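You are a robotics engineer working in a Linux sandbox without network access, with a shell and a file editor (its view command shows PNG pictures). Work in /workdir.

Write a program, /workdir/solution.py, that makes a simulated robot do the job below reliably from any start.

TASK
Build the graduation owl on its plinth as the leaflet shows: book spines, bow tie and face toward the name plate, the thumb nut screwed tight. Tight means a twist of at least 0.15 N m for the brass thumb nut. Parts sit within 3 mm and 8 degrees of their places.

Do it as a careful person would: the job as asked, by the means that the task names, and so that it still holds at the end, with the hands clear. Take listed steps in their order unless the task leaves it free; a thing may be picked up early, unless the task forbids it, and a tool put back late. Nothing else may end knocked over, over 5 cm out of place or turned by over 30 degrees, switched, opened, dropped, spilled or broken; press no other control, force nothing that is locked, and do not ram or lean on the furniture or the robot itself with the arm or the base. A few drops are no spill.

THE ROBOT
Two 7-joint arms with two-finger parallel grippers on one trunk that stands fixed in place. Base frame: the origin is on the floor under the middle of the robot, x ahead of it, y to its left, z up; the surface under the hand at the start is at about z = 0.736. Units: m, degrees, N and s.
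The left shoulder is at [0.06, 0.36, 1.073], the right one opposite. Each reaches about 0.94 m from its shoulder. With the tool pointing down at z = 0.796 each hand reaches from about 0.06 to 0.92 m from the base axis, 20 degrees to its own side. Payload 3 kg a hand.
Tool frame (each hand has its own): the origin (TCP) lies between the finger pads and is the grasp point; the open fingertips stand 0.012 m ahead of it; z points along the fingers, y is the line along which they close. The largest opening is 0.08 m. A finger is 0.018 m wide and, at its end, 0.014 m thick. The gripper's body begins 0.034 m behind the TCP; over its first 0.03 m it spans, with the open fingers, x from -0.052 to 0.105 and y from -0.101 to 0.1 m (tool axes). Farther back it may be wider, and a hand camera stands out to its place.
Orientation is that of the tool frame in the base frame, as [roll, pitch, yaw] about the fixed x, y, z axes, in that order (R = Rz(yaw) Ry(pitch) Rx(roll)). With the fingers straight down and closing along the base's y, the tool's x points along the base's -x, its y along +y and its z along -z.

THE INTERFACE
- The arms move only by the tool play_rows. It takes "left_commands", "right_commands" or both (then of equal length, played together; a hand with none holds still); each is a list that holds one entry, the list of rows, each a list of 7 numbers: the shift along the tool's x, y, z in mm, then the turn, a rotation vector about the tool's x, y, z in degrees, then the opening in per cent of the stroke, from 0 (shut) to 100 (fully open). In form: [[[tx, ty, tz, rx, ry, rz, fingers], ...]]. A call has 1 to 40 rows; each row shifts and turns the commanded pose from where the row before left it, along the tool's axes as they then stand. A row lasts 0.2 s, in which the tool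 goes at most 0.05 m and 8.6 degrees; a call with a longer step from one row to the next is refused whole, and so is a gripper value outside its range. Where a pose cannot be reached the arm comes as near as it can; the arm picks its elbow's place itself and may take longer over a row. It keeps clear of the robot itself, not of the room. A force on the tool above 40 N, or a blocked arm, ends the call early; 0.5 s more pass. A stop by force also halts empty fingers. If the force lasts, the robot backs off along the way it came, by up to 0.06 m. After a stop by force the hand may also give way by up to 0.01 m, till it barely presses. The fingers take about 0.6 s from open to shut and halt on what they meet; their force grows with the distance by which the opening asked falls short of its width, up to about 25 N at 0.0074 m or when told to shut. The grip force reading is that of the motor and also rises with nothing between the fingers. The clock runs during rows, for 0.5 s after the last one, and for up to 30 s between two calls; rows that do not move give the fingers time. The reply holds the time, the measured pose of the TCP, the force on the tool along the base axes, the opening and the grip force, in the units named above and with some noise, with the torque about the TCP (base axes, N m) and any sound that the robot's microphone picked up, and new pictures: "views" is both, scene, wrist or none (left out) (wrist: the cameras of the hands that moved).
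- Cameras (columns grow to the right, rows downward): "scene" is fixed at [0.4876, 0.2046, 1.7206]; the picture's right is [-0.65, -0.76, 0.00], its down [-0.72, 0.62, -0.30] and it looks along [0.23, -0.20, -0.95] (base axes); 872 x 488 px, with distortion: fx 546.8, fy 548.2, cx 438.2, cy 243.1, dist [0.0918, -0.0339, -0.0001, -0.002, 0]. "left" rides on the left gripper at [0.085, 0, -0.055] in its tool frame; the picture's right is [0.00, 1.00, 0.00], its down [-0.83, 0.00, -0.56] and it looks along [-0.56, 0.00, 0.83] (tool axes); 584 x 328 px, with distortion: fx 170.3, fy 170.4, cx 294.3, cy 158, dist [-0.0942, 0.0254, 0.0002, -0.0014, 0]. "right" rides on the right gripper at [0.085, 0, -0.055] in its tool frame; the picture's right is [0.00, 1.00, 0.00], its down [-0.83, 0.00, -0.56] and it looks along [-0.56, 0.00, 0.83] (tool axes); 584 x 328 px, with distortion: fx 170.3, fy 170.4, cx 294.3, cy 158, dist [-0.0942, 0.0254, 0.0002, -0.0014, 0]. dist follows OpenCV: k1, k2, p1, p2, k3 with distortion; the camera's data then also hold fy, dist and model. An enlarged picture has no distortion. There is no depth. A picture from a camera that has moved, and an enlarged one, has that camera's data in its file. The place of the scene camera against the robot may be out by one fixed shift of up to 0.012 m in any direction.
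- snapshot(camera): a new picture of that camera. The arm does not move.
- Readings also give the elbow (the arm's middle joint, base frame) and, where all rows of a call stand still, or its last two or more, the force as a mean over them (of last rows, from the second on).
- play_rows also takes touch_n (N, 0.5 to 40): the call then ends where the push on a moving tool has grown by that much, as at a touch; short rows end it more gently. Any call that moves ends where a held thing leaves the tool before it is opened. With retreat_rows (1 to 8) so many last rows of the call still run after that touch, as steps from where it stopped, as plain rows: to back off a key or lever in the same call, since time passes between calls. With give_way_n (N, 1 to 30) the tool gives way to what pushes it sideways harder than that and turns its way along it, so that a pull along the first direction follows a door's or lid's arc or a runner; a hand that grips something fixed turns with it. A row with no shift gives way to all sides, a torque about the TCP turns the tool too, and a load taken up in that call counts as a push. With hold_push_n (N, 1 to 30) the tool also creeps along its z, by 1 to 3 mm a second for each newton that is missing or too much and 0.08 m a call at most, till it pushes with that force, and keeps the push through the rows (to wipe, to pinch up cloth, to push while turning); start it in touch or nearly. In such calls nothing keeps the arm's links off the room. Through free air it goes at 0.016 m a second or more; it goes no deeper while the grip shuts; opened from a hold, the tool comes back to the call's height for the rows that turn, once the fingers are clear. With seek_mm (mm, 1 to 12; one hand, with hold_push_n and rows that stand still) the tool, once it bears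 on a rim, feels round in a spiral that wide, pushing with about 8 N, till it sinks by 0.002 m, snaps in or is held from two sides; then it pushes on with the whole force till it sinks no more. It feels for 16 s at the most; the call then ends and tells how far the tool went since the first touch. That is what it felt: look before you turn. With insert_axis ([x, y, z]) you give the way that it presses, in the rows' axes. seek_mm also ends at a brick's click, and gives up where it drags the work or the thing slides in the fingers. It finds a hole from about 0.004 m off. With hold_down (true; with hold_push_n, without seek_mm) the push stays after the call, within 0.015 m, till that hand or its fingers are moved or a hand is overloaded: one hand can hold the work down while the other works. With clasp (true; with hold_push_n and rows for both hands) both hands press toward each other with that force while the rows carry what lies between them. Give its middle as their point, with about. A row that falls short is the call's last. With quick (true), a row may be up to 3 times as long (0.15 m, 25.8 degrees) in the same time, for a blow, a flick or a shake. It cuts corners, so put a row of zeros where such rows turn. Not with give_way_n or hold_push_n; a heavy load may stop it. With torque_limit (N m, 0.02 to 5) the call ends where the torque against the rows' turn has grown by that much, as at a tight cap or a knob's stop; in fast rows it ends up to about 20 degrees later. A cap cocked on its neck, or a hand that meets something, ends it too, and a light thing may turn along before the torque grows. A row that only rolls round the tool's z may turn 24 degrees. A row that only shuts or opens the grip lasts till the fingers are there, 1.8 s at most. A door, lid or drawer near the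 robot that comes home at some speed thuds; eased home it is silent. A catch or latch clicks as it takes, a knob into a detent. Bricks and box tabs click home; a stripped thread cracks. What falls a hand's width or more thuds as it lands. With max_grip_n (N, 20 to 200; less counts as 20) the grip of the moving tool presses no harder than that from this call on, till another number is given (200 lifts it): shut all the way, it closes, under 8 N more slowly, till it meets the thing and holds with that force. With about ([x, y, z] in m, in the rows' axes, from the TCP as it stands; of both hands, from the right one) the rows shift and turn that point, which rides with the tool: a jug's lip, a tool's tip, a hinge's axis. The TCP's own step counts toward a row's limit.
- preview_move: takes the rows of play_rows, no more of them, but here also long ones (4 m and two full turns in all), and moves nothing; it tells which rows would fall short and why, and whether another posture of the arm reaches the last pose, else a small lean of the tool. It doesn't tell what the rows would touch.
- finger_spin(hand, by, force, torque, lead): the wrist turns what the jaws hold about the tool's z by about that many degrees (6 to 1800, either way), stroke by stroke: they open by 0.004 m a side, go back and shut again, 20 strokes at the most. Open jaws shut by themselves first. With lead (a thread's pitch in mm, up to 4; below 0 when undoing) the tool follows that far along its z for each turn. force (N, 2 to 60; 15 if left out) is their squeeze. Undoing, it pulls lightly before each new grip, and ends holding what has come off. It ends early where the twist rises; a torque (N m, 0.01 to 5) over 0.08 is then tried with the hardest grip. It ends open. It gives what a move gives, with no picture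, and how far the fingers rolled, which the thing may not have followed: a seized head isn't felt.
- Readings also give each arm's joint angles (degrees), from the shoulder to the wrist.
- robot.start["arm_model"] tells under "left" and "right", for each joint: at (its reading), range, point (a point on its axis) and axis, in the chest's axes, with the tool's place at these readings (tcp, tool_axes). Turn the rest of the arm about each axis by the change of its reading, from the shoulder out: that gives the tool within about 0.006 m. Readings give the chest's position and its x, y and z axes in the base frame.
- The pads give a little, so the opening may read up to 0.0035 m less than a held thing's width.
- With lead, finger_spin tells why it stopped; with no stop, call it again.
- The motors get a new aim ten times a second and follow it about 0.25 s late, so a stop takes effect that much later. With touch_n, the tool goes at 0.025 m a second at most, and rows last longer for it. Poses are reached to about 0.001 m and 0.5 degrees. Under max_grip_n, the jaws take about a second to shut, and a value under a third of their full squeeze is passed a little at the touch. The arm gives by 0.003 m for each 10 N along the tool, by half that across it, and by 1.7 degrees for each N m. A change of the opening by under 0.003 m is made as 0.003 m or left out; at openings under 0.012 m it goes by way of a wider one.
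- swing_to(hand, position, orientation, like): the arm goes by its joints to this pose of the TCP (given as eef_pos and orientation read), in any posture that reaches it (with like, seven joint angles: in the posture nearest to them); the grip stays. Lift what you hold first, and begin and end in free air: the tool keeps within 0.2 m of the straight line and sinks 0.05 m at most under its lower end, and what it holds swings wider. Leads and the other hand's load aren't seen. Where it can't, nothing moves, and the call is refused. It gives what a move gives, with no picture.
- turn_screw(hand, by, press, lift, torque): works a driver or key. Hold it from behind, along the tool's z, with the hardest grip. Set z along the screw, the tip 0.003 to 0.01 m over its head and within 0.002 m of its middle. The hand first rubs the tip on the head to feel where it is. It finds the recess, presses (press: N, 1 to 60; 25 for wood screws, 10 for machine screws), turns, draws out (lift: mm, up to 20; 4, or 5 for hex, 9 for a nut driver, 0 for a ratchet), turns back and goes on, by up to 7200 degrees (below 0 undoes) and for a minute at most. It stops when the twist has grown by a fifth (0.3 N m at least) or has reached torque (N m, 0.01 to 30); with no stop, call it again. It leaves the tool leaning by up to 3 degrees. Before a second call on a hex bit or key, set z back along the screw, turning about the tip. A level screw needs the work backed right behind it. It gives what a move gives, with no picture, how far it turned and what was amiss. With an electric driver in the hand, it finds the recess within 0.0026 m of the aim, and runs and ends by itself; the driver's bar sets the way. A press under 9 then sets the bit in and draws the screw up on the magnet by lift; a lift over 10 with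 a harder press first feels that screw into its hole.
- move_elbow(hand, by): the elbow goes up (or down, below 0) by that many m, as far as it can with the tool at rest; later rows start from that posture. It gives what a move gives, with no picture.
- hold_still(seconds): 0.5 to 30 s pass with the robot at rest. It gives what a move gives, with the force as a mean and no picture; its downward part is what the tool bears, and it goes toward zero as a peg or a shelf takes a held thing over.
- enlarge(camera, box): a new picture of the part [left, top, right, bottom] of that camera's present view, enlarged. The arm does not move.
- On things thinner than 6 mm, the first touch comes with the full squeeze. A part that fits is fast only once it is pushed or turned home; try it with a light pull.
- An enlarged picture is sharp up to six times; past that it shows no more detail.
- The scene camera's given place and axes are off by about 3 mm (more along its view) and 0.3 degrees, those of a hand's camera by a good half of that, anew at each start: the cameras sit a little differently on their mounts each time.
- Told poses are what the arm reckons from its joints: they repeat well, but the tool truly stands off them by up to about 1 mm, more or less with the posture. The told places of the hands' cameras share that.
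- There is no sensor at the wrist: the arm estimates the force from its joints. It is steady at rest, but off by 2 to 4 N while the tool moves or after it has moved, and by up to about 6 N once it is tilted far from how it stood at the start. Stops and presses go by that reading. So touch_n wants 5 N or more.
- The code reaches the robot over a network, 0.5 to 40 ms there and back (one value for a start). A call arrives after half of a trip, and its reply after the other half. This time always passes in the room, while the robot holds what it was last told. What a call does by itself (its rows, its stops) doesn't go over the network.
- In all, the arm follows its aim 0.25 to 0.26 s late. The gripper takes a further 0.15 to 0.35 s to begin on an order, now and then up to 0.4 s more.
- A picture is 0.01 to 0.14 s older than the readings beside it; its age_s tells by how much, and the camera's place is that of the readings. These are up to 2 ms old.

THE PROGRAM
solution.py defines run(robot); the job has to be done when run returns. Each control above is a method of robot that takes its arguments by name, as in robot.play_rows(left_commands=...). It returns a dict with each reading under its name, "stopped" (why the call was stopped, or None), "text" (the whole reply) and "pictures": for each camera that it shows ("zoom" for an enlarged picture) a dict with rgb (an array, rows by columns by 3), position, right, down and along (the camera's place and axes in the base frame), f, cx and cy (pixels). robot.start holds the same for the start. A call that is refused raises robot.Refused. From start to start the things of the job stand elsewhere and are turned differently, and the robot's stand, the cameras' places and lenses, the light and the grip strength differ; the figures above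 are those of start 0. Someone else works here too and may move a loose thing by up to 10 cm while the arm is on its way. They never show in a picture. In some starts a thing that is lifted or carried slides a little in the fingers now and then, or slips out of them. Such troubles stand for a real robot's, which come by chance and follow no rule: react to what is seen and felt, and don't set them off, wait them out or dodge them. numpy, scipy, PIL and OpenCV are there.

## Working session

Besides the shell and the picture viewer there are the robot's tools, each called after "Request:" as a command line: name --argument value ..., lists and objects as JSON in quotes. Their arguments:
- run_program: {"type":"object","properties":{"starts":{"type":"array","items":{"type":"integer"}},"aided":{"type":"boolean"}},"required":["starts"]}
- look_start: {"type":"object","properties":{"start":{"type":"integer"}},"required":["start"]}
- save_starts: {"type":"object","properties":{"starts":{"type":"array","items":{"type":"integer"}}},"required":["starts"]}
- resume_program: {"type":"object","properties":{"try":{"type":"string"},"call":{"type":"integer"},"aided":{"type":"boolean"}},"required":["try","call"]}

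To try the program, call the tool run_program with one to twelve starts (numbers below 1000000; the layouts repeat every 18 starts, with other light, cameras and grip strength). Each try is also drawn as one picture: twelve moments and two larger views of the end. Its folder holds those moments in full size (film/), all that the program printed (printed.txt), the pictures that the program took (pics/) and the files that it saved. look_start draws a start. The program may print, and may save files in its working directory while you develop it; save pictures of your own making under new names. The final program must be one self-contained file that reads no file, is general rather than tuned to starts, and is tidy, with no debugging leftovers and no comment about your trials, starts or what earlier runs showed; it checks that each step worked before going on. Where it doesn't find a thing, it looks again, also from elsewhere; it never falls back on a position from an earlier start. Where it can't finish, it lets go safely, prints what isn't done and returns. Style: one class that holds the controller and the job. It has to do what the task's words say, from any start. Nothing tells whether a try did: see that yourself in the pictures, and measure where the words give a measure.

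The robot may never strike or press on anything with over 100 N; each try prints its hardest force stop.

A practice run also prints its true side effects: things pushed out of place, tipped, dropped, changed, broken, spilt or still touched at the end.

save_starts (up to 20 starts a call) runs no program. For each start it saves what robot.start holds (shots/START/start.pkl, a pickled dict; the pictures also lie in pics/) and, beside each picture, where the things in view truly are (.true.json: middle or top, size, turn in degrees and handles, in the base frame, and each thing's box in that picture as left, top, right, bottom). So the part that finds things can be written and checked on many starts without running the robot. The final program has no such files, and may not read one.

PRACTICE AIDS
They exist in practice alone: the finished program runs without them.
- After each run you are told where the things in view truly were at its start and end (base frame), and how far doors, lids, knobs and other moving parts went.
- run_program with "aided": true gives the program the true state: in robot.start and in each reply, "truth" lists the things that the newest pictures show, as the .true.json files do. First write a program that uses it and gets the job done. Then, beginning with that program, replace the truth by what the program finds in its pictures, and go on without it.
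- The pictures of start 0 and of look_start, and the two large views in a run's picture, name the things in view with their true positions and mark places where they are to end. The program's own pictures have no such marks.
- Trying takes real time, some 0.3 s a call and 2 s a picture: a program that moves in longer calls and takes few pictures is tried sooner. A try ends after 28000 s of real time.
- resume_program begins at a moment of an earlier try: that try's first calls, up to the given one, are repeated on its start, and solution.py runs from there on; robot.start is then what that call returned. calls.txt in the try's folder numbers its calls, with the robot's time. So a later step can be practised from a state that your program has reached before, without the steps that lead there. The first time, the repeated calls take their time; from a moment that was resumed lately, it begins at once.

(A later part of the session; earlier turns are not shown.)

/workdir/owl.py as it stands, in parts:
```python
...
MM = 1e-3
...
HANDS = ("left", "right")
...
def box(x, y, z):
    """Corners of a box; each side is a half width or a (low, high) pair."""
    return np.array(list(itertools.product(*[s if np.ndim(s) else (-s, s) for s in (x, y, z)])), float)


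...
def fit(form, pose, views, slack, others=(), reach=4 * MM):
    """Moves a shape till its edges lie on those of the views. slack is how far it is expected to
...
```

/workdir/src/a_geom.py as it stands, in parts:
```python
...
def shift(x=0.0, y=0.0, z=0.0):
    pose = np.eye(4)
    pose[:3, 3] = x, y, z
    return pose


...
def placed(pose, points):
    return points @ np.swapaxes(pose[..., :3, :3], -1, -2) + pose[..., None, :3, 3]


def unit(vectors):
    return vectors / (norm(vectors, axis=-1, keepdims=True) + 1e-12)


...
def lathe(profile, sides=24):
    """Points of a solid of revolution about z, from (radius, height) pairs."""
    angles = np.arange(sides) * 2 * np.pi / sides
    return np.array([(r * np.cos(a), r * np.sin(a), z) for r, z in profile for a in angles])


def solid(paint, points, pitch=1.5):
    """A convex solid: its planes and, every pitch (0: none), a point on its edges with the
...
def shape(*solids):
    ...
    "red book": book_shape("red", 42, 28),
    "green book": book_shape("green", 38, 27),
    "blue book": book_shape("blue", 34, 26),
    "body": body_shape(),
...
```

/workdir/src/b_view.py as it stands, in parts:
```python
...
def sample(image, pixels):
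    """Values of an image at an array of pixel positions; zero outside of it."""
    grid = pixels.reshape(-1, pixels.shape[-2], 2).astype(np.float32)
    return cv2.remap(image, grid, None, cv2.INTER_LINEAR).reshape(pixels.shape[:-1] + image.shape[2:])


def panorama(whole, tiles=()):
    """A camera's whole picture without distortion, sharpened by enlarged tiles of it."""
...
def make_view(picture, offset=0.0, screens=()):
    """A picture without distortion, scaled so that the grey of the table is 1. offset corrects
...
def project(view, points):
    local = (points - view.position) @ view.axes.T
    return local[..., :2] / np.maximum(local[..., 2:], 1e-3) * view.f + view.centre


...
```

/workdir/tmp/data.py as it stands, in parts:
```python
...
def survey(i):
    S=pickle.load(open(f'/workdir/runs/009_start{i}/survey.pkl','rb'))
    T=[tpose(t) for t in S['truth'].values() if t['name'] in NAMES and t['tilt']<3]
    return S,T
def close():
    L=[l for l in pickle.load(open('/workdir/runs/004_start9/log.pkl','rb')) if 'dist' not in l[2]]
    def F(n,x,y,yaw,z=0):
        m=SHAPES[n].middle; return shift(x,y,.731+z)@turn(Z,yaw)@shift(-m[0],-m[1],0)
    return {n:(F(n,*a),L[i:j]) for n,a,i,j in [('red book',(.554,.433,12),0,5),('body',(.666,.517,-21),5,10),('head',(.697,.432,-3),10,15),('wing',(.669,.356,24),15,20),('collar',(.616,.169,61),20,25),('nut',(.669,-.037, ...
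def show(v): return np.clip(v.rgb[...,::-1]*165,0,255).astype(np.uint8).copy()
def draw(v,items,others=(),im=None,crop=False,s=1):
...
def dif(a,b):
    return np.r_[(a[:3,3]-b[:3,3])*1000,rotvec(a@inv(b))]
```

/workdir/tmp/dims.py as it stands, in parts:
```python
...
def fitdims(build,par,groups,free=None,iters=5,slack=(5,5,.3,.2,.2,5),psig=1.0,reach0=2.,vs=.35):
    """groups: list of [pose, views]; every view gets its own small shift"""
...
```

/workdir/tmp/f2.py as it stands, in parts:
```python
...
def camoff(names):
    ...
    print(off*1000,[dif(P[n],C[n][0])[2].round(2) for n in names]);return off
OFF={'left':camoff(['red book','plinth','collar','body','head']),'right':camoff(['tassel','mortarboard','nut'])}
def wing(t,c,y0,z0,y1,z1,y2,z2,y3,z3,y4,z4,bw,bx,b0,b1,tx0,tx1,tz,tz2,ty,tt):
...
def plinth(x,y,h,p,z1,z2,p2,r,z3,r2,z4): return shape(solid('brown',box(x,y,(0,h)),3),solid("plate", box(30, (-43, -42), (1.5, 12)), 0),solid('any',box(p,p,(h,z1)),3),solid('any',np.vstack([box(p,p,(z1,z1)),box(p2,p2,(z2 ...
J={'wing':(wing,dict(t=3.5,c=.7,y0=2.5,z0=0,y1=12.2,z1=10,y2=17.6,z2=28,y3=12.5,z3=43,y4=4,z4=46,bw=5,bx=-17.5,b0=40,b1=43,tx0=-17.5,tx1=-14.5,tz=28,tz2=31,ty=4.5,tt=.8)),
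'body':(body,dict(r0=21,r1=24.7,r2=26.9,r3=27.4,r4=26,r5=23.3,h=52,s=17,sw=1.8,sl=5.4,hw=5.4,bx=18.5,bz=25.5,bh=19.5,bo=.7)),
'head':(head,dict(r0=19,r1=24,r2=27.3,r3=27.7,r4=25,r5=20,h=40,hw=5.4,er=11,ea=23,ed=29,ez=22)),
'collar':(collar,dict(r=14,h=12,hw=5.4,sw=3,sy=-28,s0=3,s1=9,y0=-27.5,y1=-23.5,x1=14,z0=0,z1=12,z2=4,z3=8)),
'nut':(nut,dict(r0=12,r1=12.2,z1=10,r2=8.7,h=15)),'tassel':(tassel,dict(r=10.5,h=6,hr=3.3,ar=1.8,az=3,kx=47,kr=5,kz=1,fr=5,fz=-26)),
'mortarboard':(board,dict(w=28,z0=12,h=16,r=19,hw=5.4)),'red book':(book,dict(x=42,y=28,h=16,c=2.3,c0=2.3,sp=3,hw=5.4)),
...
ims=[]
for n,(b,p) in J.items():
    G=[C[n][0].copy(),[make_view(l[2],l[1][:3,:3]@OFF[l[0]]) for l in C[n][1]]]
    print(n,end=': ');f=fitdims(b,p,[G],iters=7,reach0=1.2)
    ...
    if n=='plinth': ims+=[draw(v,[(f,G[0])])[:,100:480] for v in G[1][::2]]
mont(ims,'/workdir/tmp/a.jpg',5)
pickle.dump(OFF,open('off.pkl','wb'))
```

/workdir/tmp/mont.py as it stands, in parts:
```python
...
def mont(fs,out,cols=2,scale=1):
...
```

View /workdir/tmp/a.jpg

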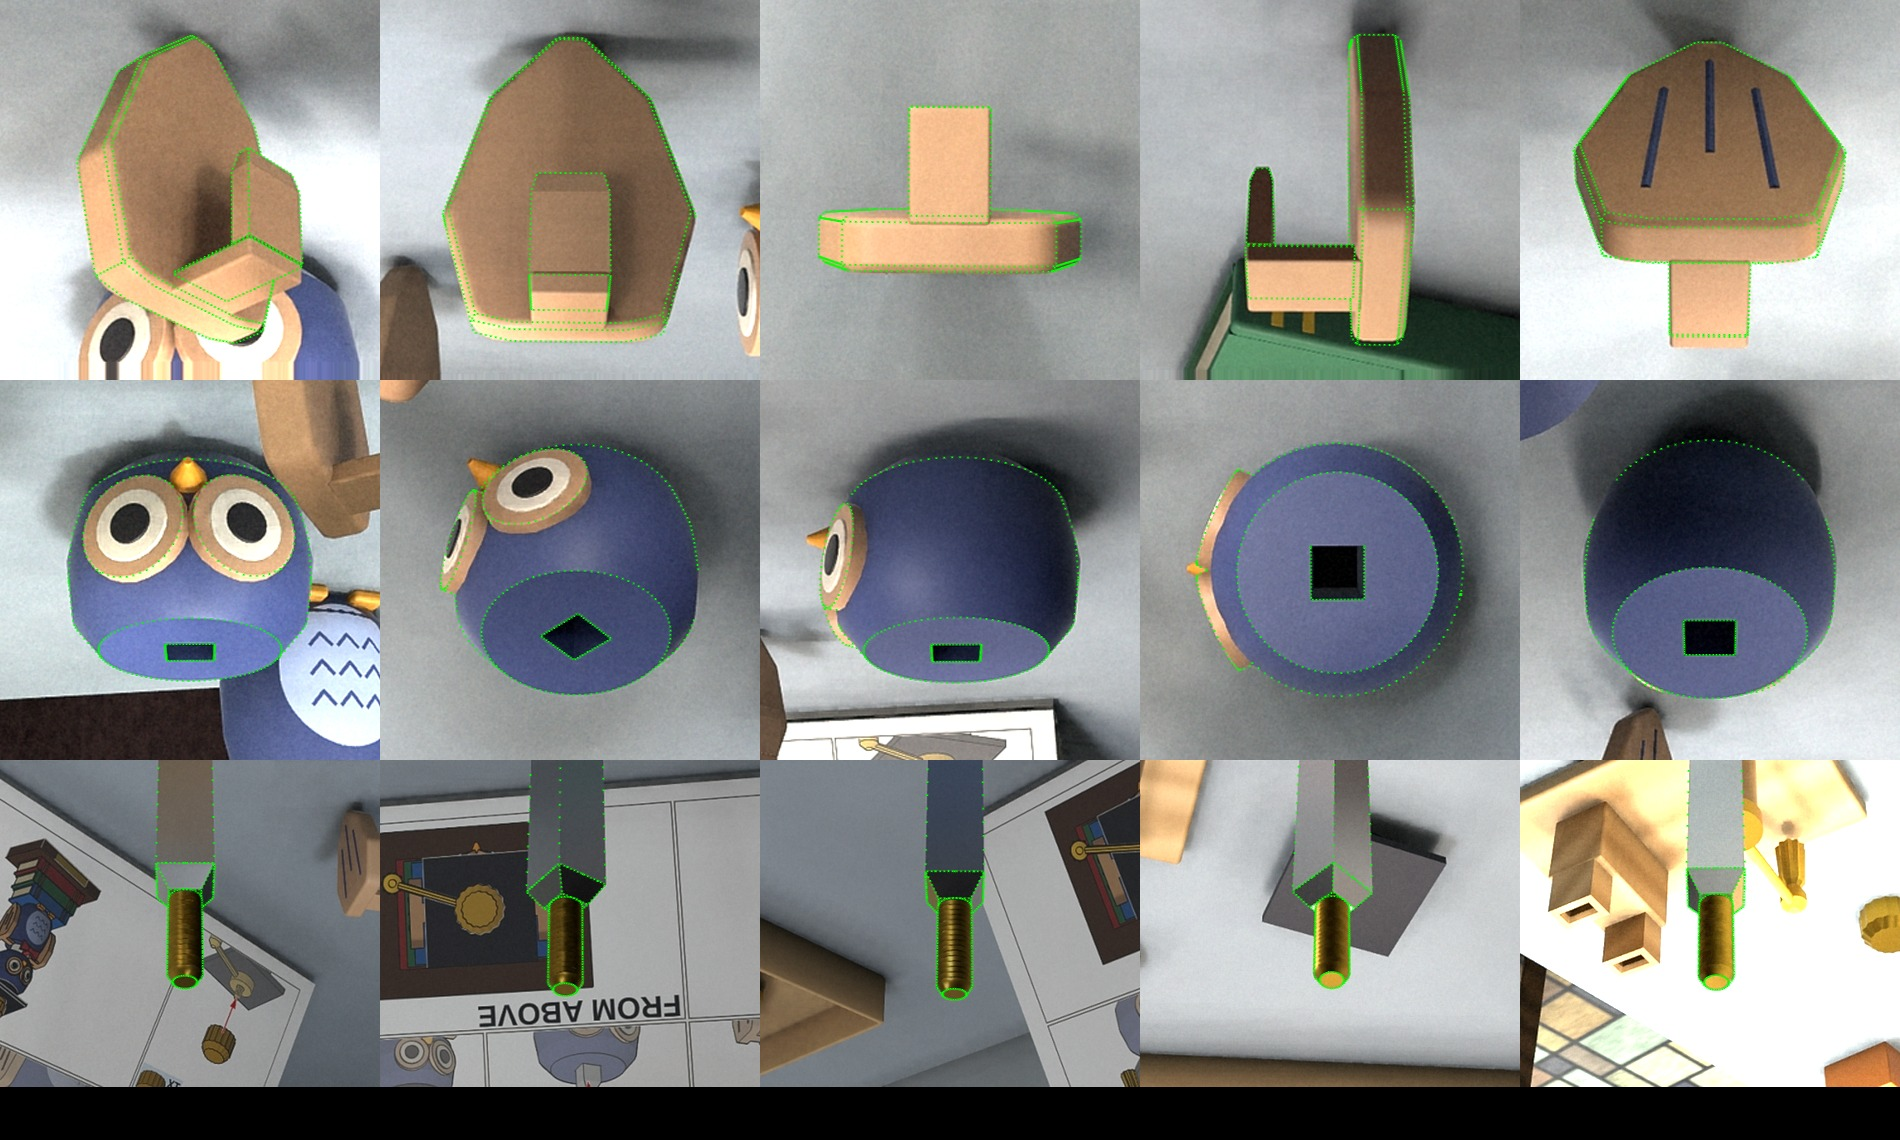

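```bash
cd /workdir/tmp && python - <<'E'
s=open('f2.py').read()
s=s.replace("OFF={'left':camoff(['red book','plinth','collar','body','head']),'right':camoff(['tassel','mortarboard','nut'])}","OFF={'left':np.array([.66,.65,-2.2])*MM,'right':np.array([-.43,.21,-2.0])*MM}")
s=s.replace("dict(t=3.5,c=.7,y0=2.5,z0=0,y1=12.2,z1=10,y2=17.6,z2=28,y3=12.5,z3=43,y4=4,z4=46,bw=5,bx=-17.5,b0=40,b1=43,tx0=-17.5,tx1=-14.5,tz=28,tz2=31,ty=4.5,tt=.8)","dict(t=3.45,c=.75,y0=2.,z0=0.2,y1=11.9,z1=10.4,y2=17.9,z2=29.4,y3=13.1,z3=45.2,y4=11,z4=46.6,bw=5,bx=-17,b0=43.6,b1=46.6,tx0=-17,tx1=-14,tz=29.6,tz2=32.6,ty=4.4,tt=.9)")
s=s.replace("for n,(b,p) in J.items():","for n,(b,p) in J.items():\n    if n not in ('wing','mortarboard','nut','tassel'): continue")
s=s.replace("mont(ims,","#")
exec(s)
# pads
def pads(op,x,y1,y2,z0,z1):
    h=op*500
    return shape(*[solid(p,box((0,x),(h+a,h+b),(z0,z1))*(1,s,1),.5) for s in(1,-1) for p,a,b in (('pad',0,y1),('steel',y1,y2))])
def trim(f,op):
    r=f.rim; keep=(r[:,0,0]>8.5*MM)&(abs(r[:,0,1])>op/2+2*MM)&(r[:,0,2]>-3*MM); f.rim=r[keep]; return f
par=dict(x=9,y1=9.8,y2=14.7,z0=-4.5,z1=11)
for i in range(6):
    S,T=survey(i)
    for h in HANDS:
        out=[]
        for hh,tool,op,z in S['fingers']:
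            if hh!=h: continue
            f=trim(pads(op,**par),op);v=make_view(z)
            best=max((fit(f,tool@at(0,dy,dz),[v],(3,3,3,.01,.01,.01),reach=3*MM) for dy in(-2,0,2) for dz in (-2,0,2)),key=lambda a:a[1])
            out.append(np.r_[-(inv(tool)@best[0])[:3,3]*1000,best[1]])
            if i==0: ims.append(draw(v,[(f,best[0])]))
        # from truth
        H=np.zeros((3,3));g=np.zeros(3);o=np.mean(out,0)[:3]*MM
        for hh,tool,op,full,tiles in S['views']:
            if hh!=h: continue
            v=make_view(panorama(full,tiles),tool[:3,:3]@o)
            for n,P in T:
                if n in('red book','green book','blue book','mortarboard','collar','body','head'):
                    p,q=fit(SHAPES[n],P,[v],(4,4,.01,.01,.01,2))
                    if q<.45: continue
                    d=unit(P[:3,3]-v.position);M=tool[:3,:3].T@(np.eye(3)-np.outer(d,d));H+=M@tool[:3,:3];g+=M@(P-p)[:3,3]
        print(i,h,*out,'resid',np.linalg.solve(H,g)*1000)
mont(ims[:5],'a.jpg',5);mont(ims[5:]+[cv2.imread('a.jpg')[:,:1140][:,::2][::2]],'b.jpg',3)
L=[l for l in pickle.load(open('/workdir/runs/004_start9/log.pkl','rb')) if 'dist' in l[2]]
for h in HANDS:
    o=[]
    for l in L:
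        if l[0]==h:
            f=trim(pads(.0799,**par),.0799);v=make_view(panorama(l[2]))
            p,q=fit(f,l[1]@shift(*-OFF[h]),[v],(3,3,3,.01,.01,.01),reach=2*MM);o.append(np.r_[-(inv(l[1])@p)[:3,3]*1000,q])
    print(h,np.median(o,0),OFF[h]*1000)
E
```

```text
wing: t=3.41 c=0.82 y0=2.12 z0=0.27? y1=11.92 z1=10.41? y2=17.93 z2=29.42? y3=13.49 z3=44.58 y4=10.50 z4=46.50 bw=5.02 bx=-16.99 b0=43.73 b1=46.22 tx0=-17.05 tx1=-13.97 tz=29.47? tz2=32.62? ty=4.42 tt=0.90 q 0.6 pose [ 0.21 -0.17 -0.01  0.11 -0.06 -0.75]
nut: r0=12.48 r1=12.43 z1=10.87 r2=8.95 h=14.85 q 0.62 pose [-0.44 -0.38  0.13  0.07 -0.17  7.49]
tassel: r=10.40 h=6.02 hr=3.52 ar=1.97 az=3.02 kx=46.55 kr=5.13 kz=3.09 fr=5.17 fz=-26.15 q 0.65 pose [ 0.27  0.11 -0.12 -0.1  -0.02 -0.16]
mortarboard: w=27.84 z0=11.52? h=15.50? r=18.53? hw=5.24 q 0.75 pose [ 0.5  -0.03 -0.   -0.13  0.    0.12]
0 left [-4.06  1.68  1.52  0.77] [-3.28  1.31  0.59  0.7 ] resid [-0.54 -0.3   0.23]
0 right [0.7  0.4  1.24 0.68] [1.54 0.13 0.26 0.7 ] resid [-0.46  2.4  -1.18]
1 left [-2.19  0.12  0.83  0.79] [-1.68  0.74  0.3   0.72] resid [-1.23  0.15 -0.58]
1 right [-0.95  1.28  4.92  0.79] [0.04 1.32 5.08 0.74] resid [-1.19  1.14 -1.8 ]
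2 left [ 0.09  0.49 -0.24  0.84] [ 0.69  0.18 -0.93  0.75] resid [-0.53  1.52 -0.8 ]
2 right [0.5  1.91 1.36 0.8 ] [ 1.41  1.9  -0.24  0.88] resid [ 0.28  0.07 -0.9 ]
3 left [-1.08 -1.42 -1.06  0.79] [-0.24 -1.63 -1.24  0.71] resid [-2.7   1.47 -0.14]
3 right [0.12 1.31 0.7  0.74] [0.75 1.51 0.14 0.69] resid [-1.01  0.46  0.22]
4 left [-2.12  1.17 -0.74  0.81] [-1.55  0.24 -0.85  0.7 ] resid [-0.74  0.34 -1.65]
4 right [0.15 2.22 3.24 0.65] [0.1  1.7  2.11 0.67] resid [-1.13  2.32 -1.56]
5 left [-1.39 -0.51  1.11  0.55] [-1.07 -0.68  0.74  0.54] resid [-3.48 -0.26 -2.43]
5 right [-0.31 -1.23  3.19  0.65] [ 0.45 -1.01  2.23  0.72] resid [-2.51 -0.84 -1.6 ]
left [ 0.93  0.79 -0.81  0.68] [ 0.66  0.65 -2.2 ]
right [ 1.15  0.53 -2.12  0.39] [-0.43  0.21 -2.  ]
```

View /workdir/tmp/b.jpg

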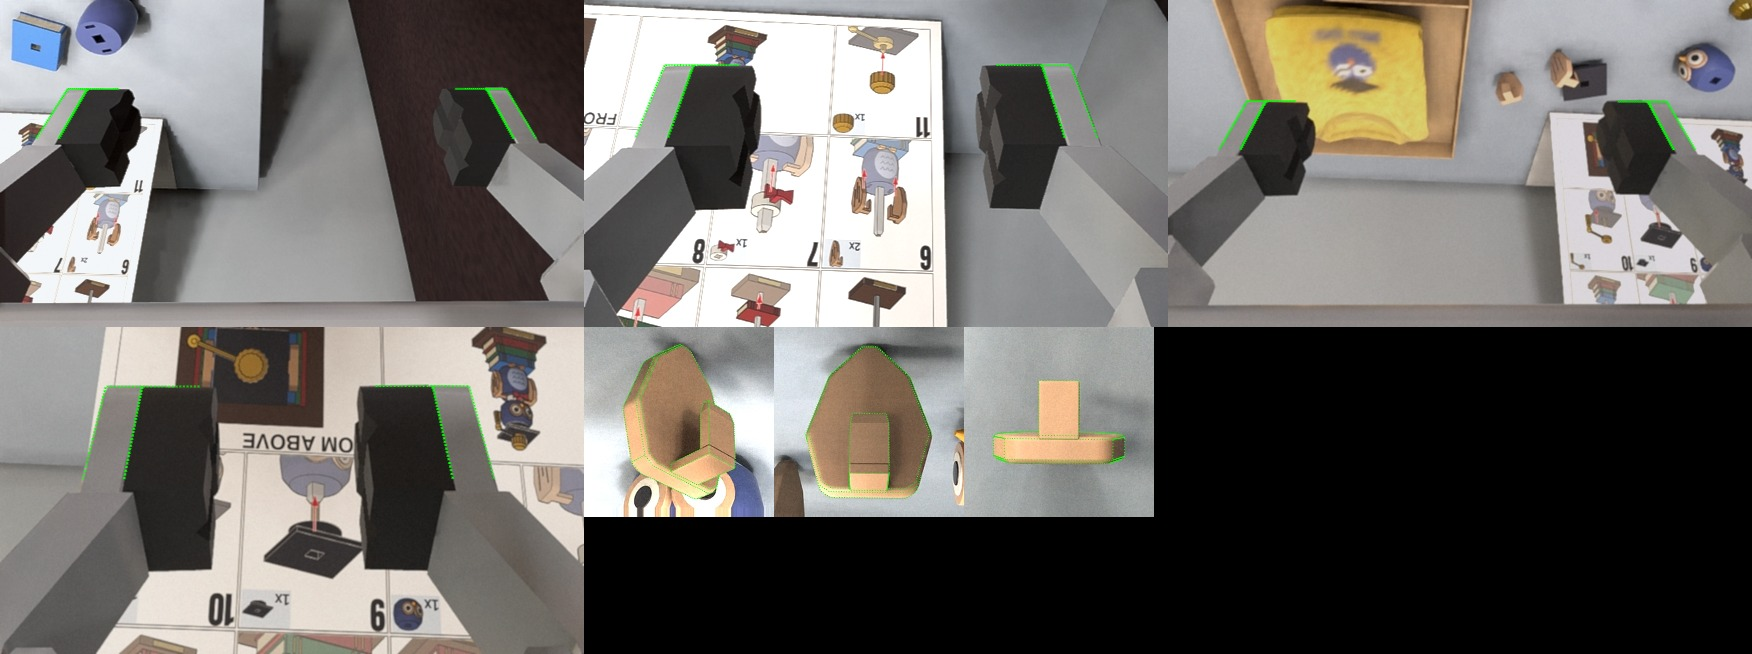

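```bash
cd /workdir/tmp && cat > f3.py <<'E'
from dims import *
# pixel convention
sh=[]
for i in range(6):
    S,T=survey(i)
    for (h,tool,op,full,tiles),(h2,t2,z) in zip(S['views'],S['stand']):
        if len(S['stand'])<4: break
        for t in tiles:
            s=t['f']/z['f'];W=np.c_[np.eye(2)*s,np.array([t['cx'],t['cy']])-s*np.array([z['cx'],z['cy']])]
            a=cv2.warpAffine(cv2.GaussianBlur(z['rgb'][...,1].astype(np.float32),(0,0),1),W,(584,327));m=cv2.erode((a>0).astype(np.uint8),np.ones((15,15)))
            if m.sum()<25000: continue
            c,w=cv2.findTransformECC(t['rgb'][...,1].astype(np.float32),a,np.eye(2,3,dtype=np.float32),cv2.MOTION_TRANSLATION,(3,50,1e-6),m,3)
            sh.append(np.r_[w[:,2]/(1-s),c])
print(np.median(sh,0),np.std(sh,0),len(sh))
def stand(x,y,h,wx,w0,w1,wh,s,ty,tx,tl,th,hx,hy,pr,px,py):
    tw=[np.array((s*k,ty,0)) for k in(1,-1)]
    return shape(solid("wood",box(x,y,(0,h)),3),solid("wood",box(wx,(w0,w1),(h,wh)),2),solid("wood",lathe([(pr,h),(pr,42)],16)+(px,py,0),2),*[solid("wood",box(tx,tl,(wh,th))+t,1) for t in tw],*[solid("any",box(hx,hy,(57,th+.05))+t,1) for t in tw])
def leaf(w,a,z0): return shape(solid('paper',[(x,y+b,z) for x in(-w,w) for b in(0,1) for y,z in((0,z0),(a*10,265))],6))
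G=[];G2=[]
for i in range(6):
    S,T=survey(i);T=dict(T)
    for h in HANDS: G.append([T['stand'],[make_view(z) for hh,t,z in S['stand'] if hh==h]])
    V=[make_view(panorama(v[3],v[4])) for v in S['views']]
    if 'leaflet' in T: G2.append([fit(leaf(210,12,0),T['leaflet'],V,(20,20,.3,.1,.1,3),reach=.012)[0],V]);print(dif(G2[-1][0],T['leaflet']))
f=fitdims(stand,dict(x=37.5,y=65,h=8,wx=23.7,w0=-42,w1=-18,wh=38,s=17,ty=-30,tx=5.85,tl=9.4,th=58,hx=2.9,hy=6.4,pr=8,px=-20,py=35),G,slack=(5,5,2,.2,.2,3),vs=.7,psig=2)
f2=fitdims(leaf,dict(w=210,a=12,z0=0),G2,slack=(9,9,.5,.1,.1,3),vs=1.5,psig=3,reach0=6,iters=4)
ims=[draw(g[1][-1],[(f,g[0])]) for g in G[:3]]+[cv2.resize(draw(G2[0][1][3],[(f2,G2[0][0])]),None,fx=.5,fy=.5)]
for P,V in G2:
    v=V[3];u,w=np.meshgrid(np.arange(70,215,.4),np.arange(110,0,-.4));a=unit(f2.corners[f2.corners[:,2].argmax()]*(0,1,1))
    ims.append(sample(show(v),project(v,placed(P,(u[...,None]*X+w[...,None]*a).reshape(-1,3)*MM)).reshape(*u.shape,2)))
mont(ims,'a.jpg',3)
E
time python f3.py; ls ../runs/004_start9/pics | tail -12
```

```text
[0.21 0.32 1.  ] [1.71 0.63 0.  ] 31
[ 7.04 -3.44 -0.15 -0.    0.02  0.26]
[ 2.69  0.5   0.03 -0.09  0.03 -0.71]
[-0.05  0.36  0.07 -0.06  0.03 -0.83]
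[ 6.39 -0.55 -0.03 -0.03  0.02 -0.5 ]
x=37.25 y=64.47 h=8.58 wx=22.47 w0=-41.62 w1=-18.02 wh=39.29 s=17.04 ty=-29.75 tx=5.95 tl=9.39 th=57.44 hx=2.62 hy=5.58 pr=8.84 px=-20.12 py=35.17 q 0.51 pose [-3.69 -2.6  -0.97 -0.12 -0.17 -0.  ]
w=211.16 a=11.19 z0=-1.45? q 0.47 pose [ 1.2   0.54 -0.4   0.    0.16 -0.2 ]
197_zoom.json
197_zoom.png
198_zoom.json
198_zoom.png
200_left.json
200_left.png
201_zoom.json
201_zoom.png
202_zoom.json
202_zoom.png
204_scene.json
204_scene.pngTraceback (most recent call last):
  File "/workdir/tmp/f3.py", line 28, in <module>
    for P,V in G2:
        ^^^
ValueError: too many values to unpack (expected 2)

real	0m8.106s
user	0m8.753s
sys	0m0.821s
```

View /workdir/tmp/a.jpg

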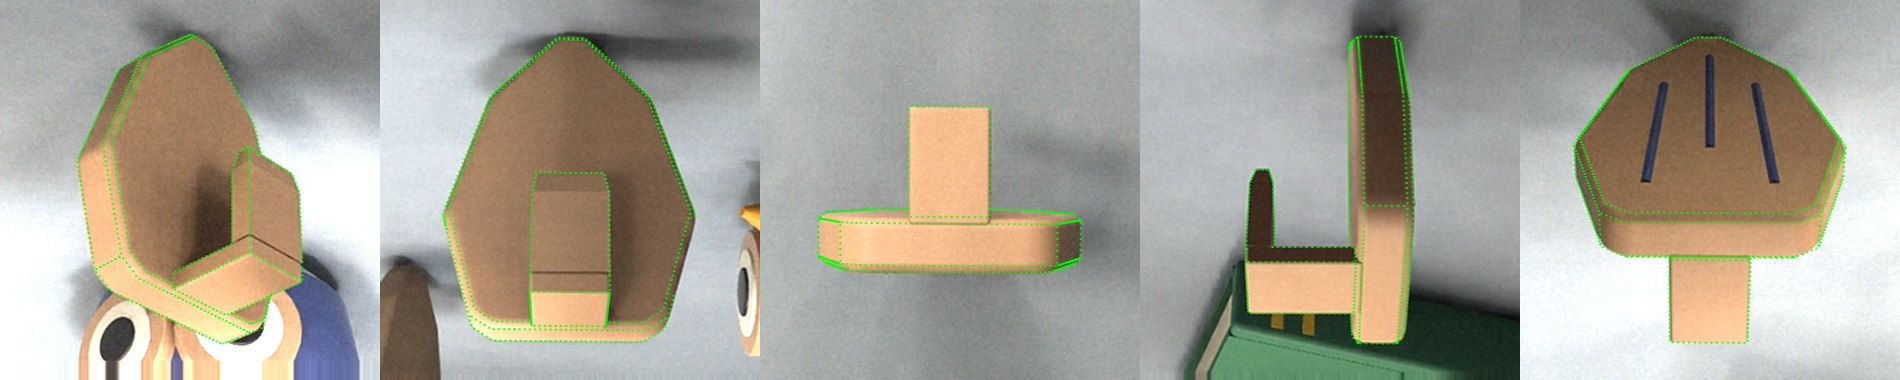

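```bash
cd /workdir/tmp && sed -i 's/for P,V in G2:/for P,V,*_ in G2:/; s/^mont(ims,.a.jpg.,3)$//' f3.py && cat >> f3.py <<'E'
print(np.array(sh)[:,:2].T)
C=close()
for k in (43,):
    v=make_view(C['plinth'][1][k-41][2]);ims.append(show(v))
ims.append(cv2.imread('/workdir/runs/002_start2/pics/005_zoom.png')[160:487,100:684])
mont(ims,'a.jpg',3)
E
python f3.py | tail -4; grep -h "leaflet" ../runs/009_start*/log.txt | head -3; python - <<'E'
import pickle
for i in range(6):
    S=pickle.load(open(f'/workdir/runs/009_start{i}/survey.pkl','rb'))
    print([(t['centre'],t['yaw']) for t in S['truth'].values() if 'leaflet' in t['name']],sorted({t['name'] for t in S['truth'].values()}) if i==0 else '')
E
```

```text
[[ 1.62  0.1   0.12  3.76 -2.95  0.21  0.17  7.07  0.2   0.47  0.04  0.45  0.61  0.11 -0.19  1.09  0.07  0.3   0.95 -0.59  0.92  0.16 -0.11  0.76 -2.45  1.33  0.09
   3.25  2.14  0.27  0.19]
 [ 1.16  0.19  0.32  1.7   1.43  0.13  0.08  0.3   0.04  0.24  0.07  0.69  0.73 -0.88 -1.02  0.44  0.08  0.2   1.11  0.56  0.45  0.24  0.34  1.05  1.67  0.3   0.58
  -0.52 -0.2   1.07  0.97]]
[([1.018, 0.018, 0.868], -94.0)] ['blue wooden book', 'bow tie collar', 'brass thumb nut', 'crayon box', 'gold tassel', 'green wooden book', 'mortarboard', 'owl body', 'owl head', 'owl leaflet', 'owl plinth', 'owl wing', 'raisin box', 'red wooden book', 'sticker box', 'wing stand']
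[([0.996, -0.037, 0.87], -91.0)] 
[] 
[([0.985, 0.096, 0.875], -89.0)] 
[([1.012, 0.087, 0.871], -85.0)] 
[] 
```

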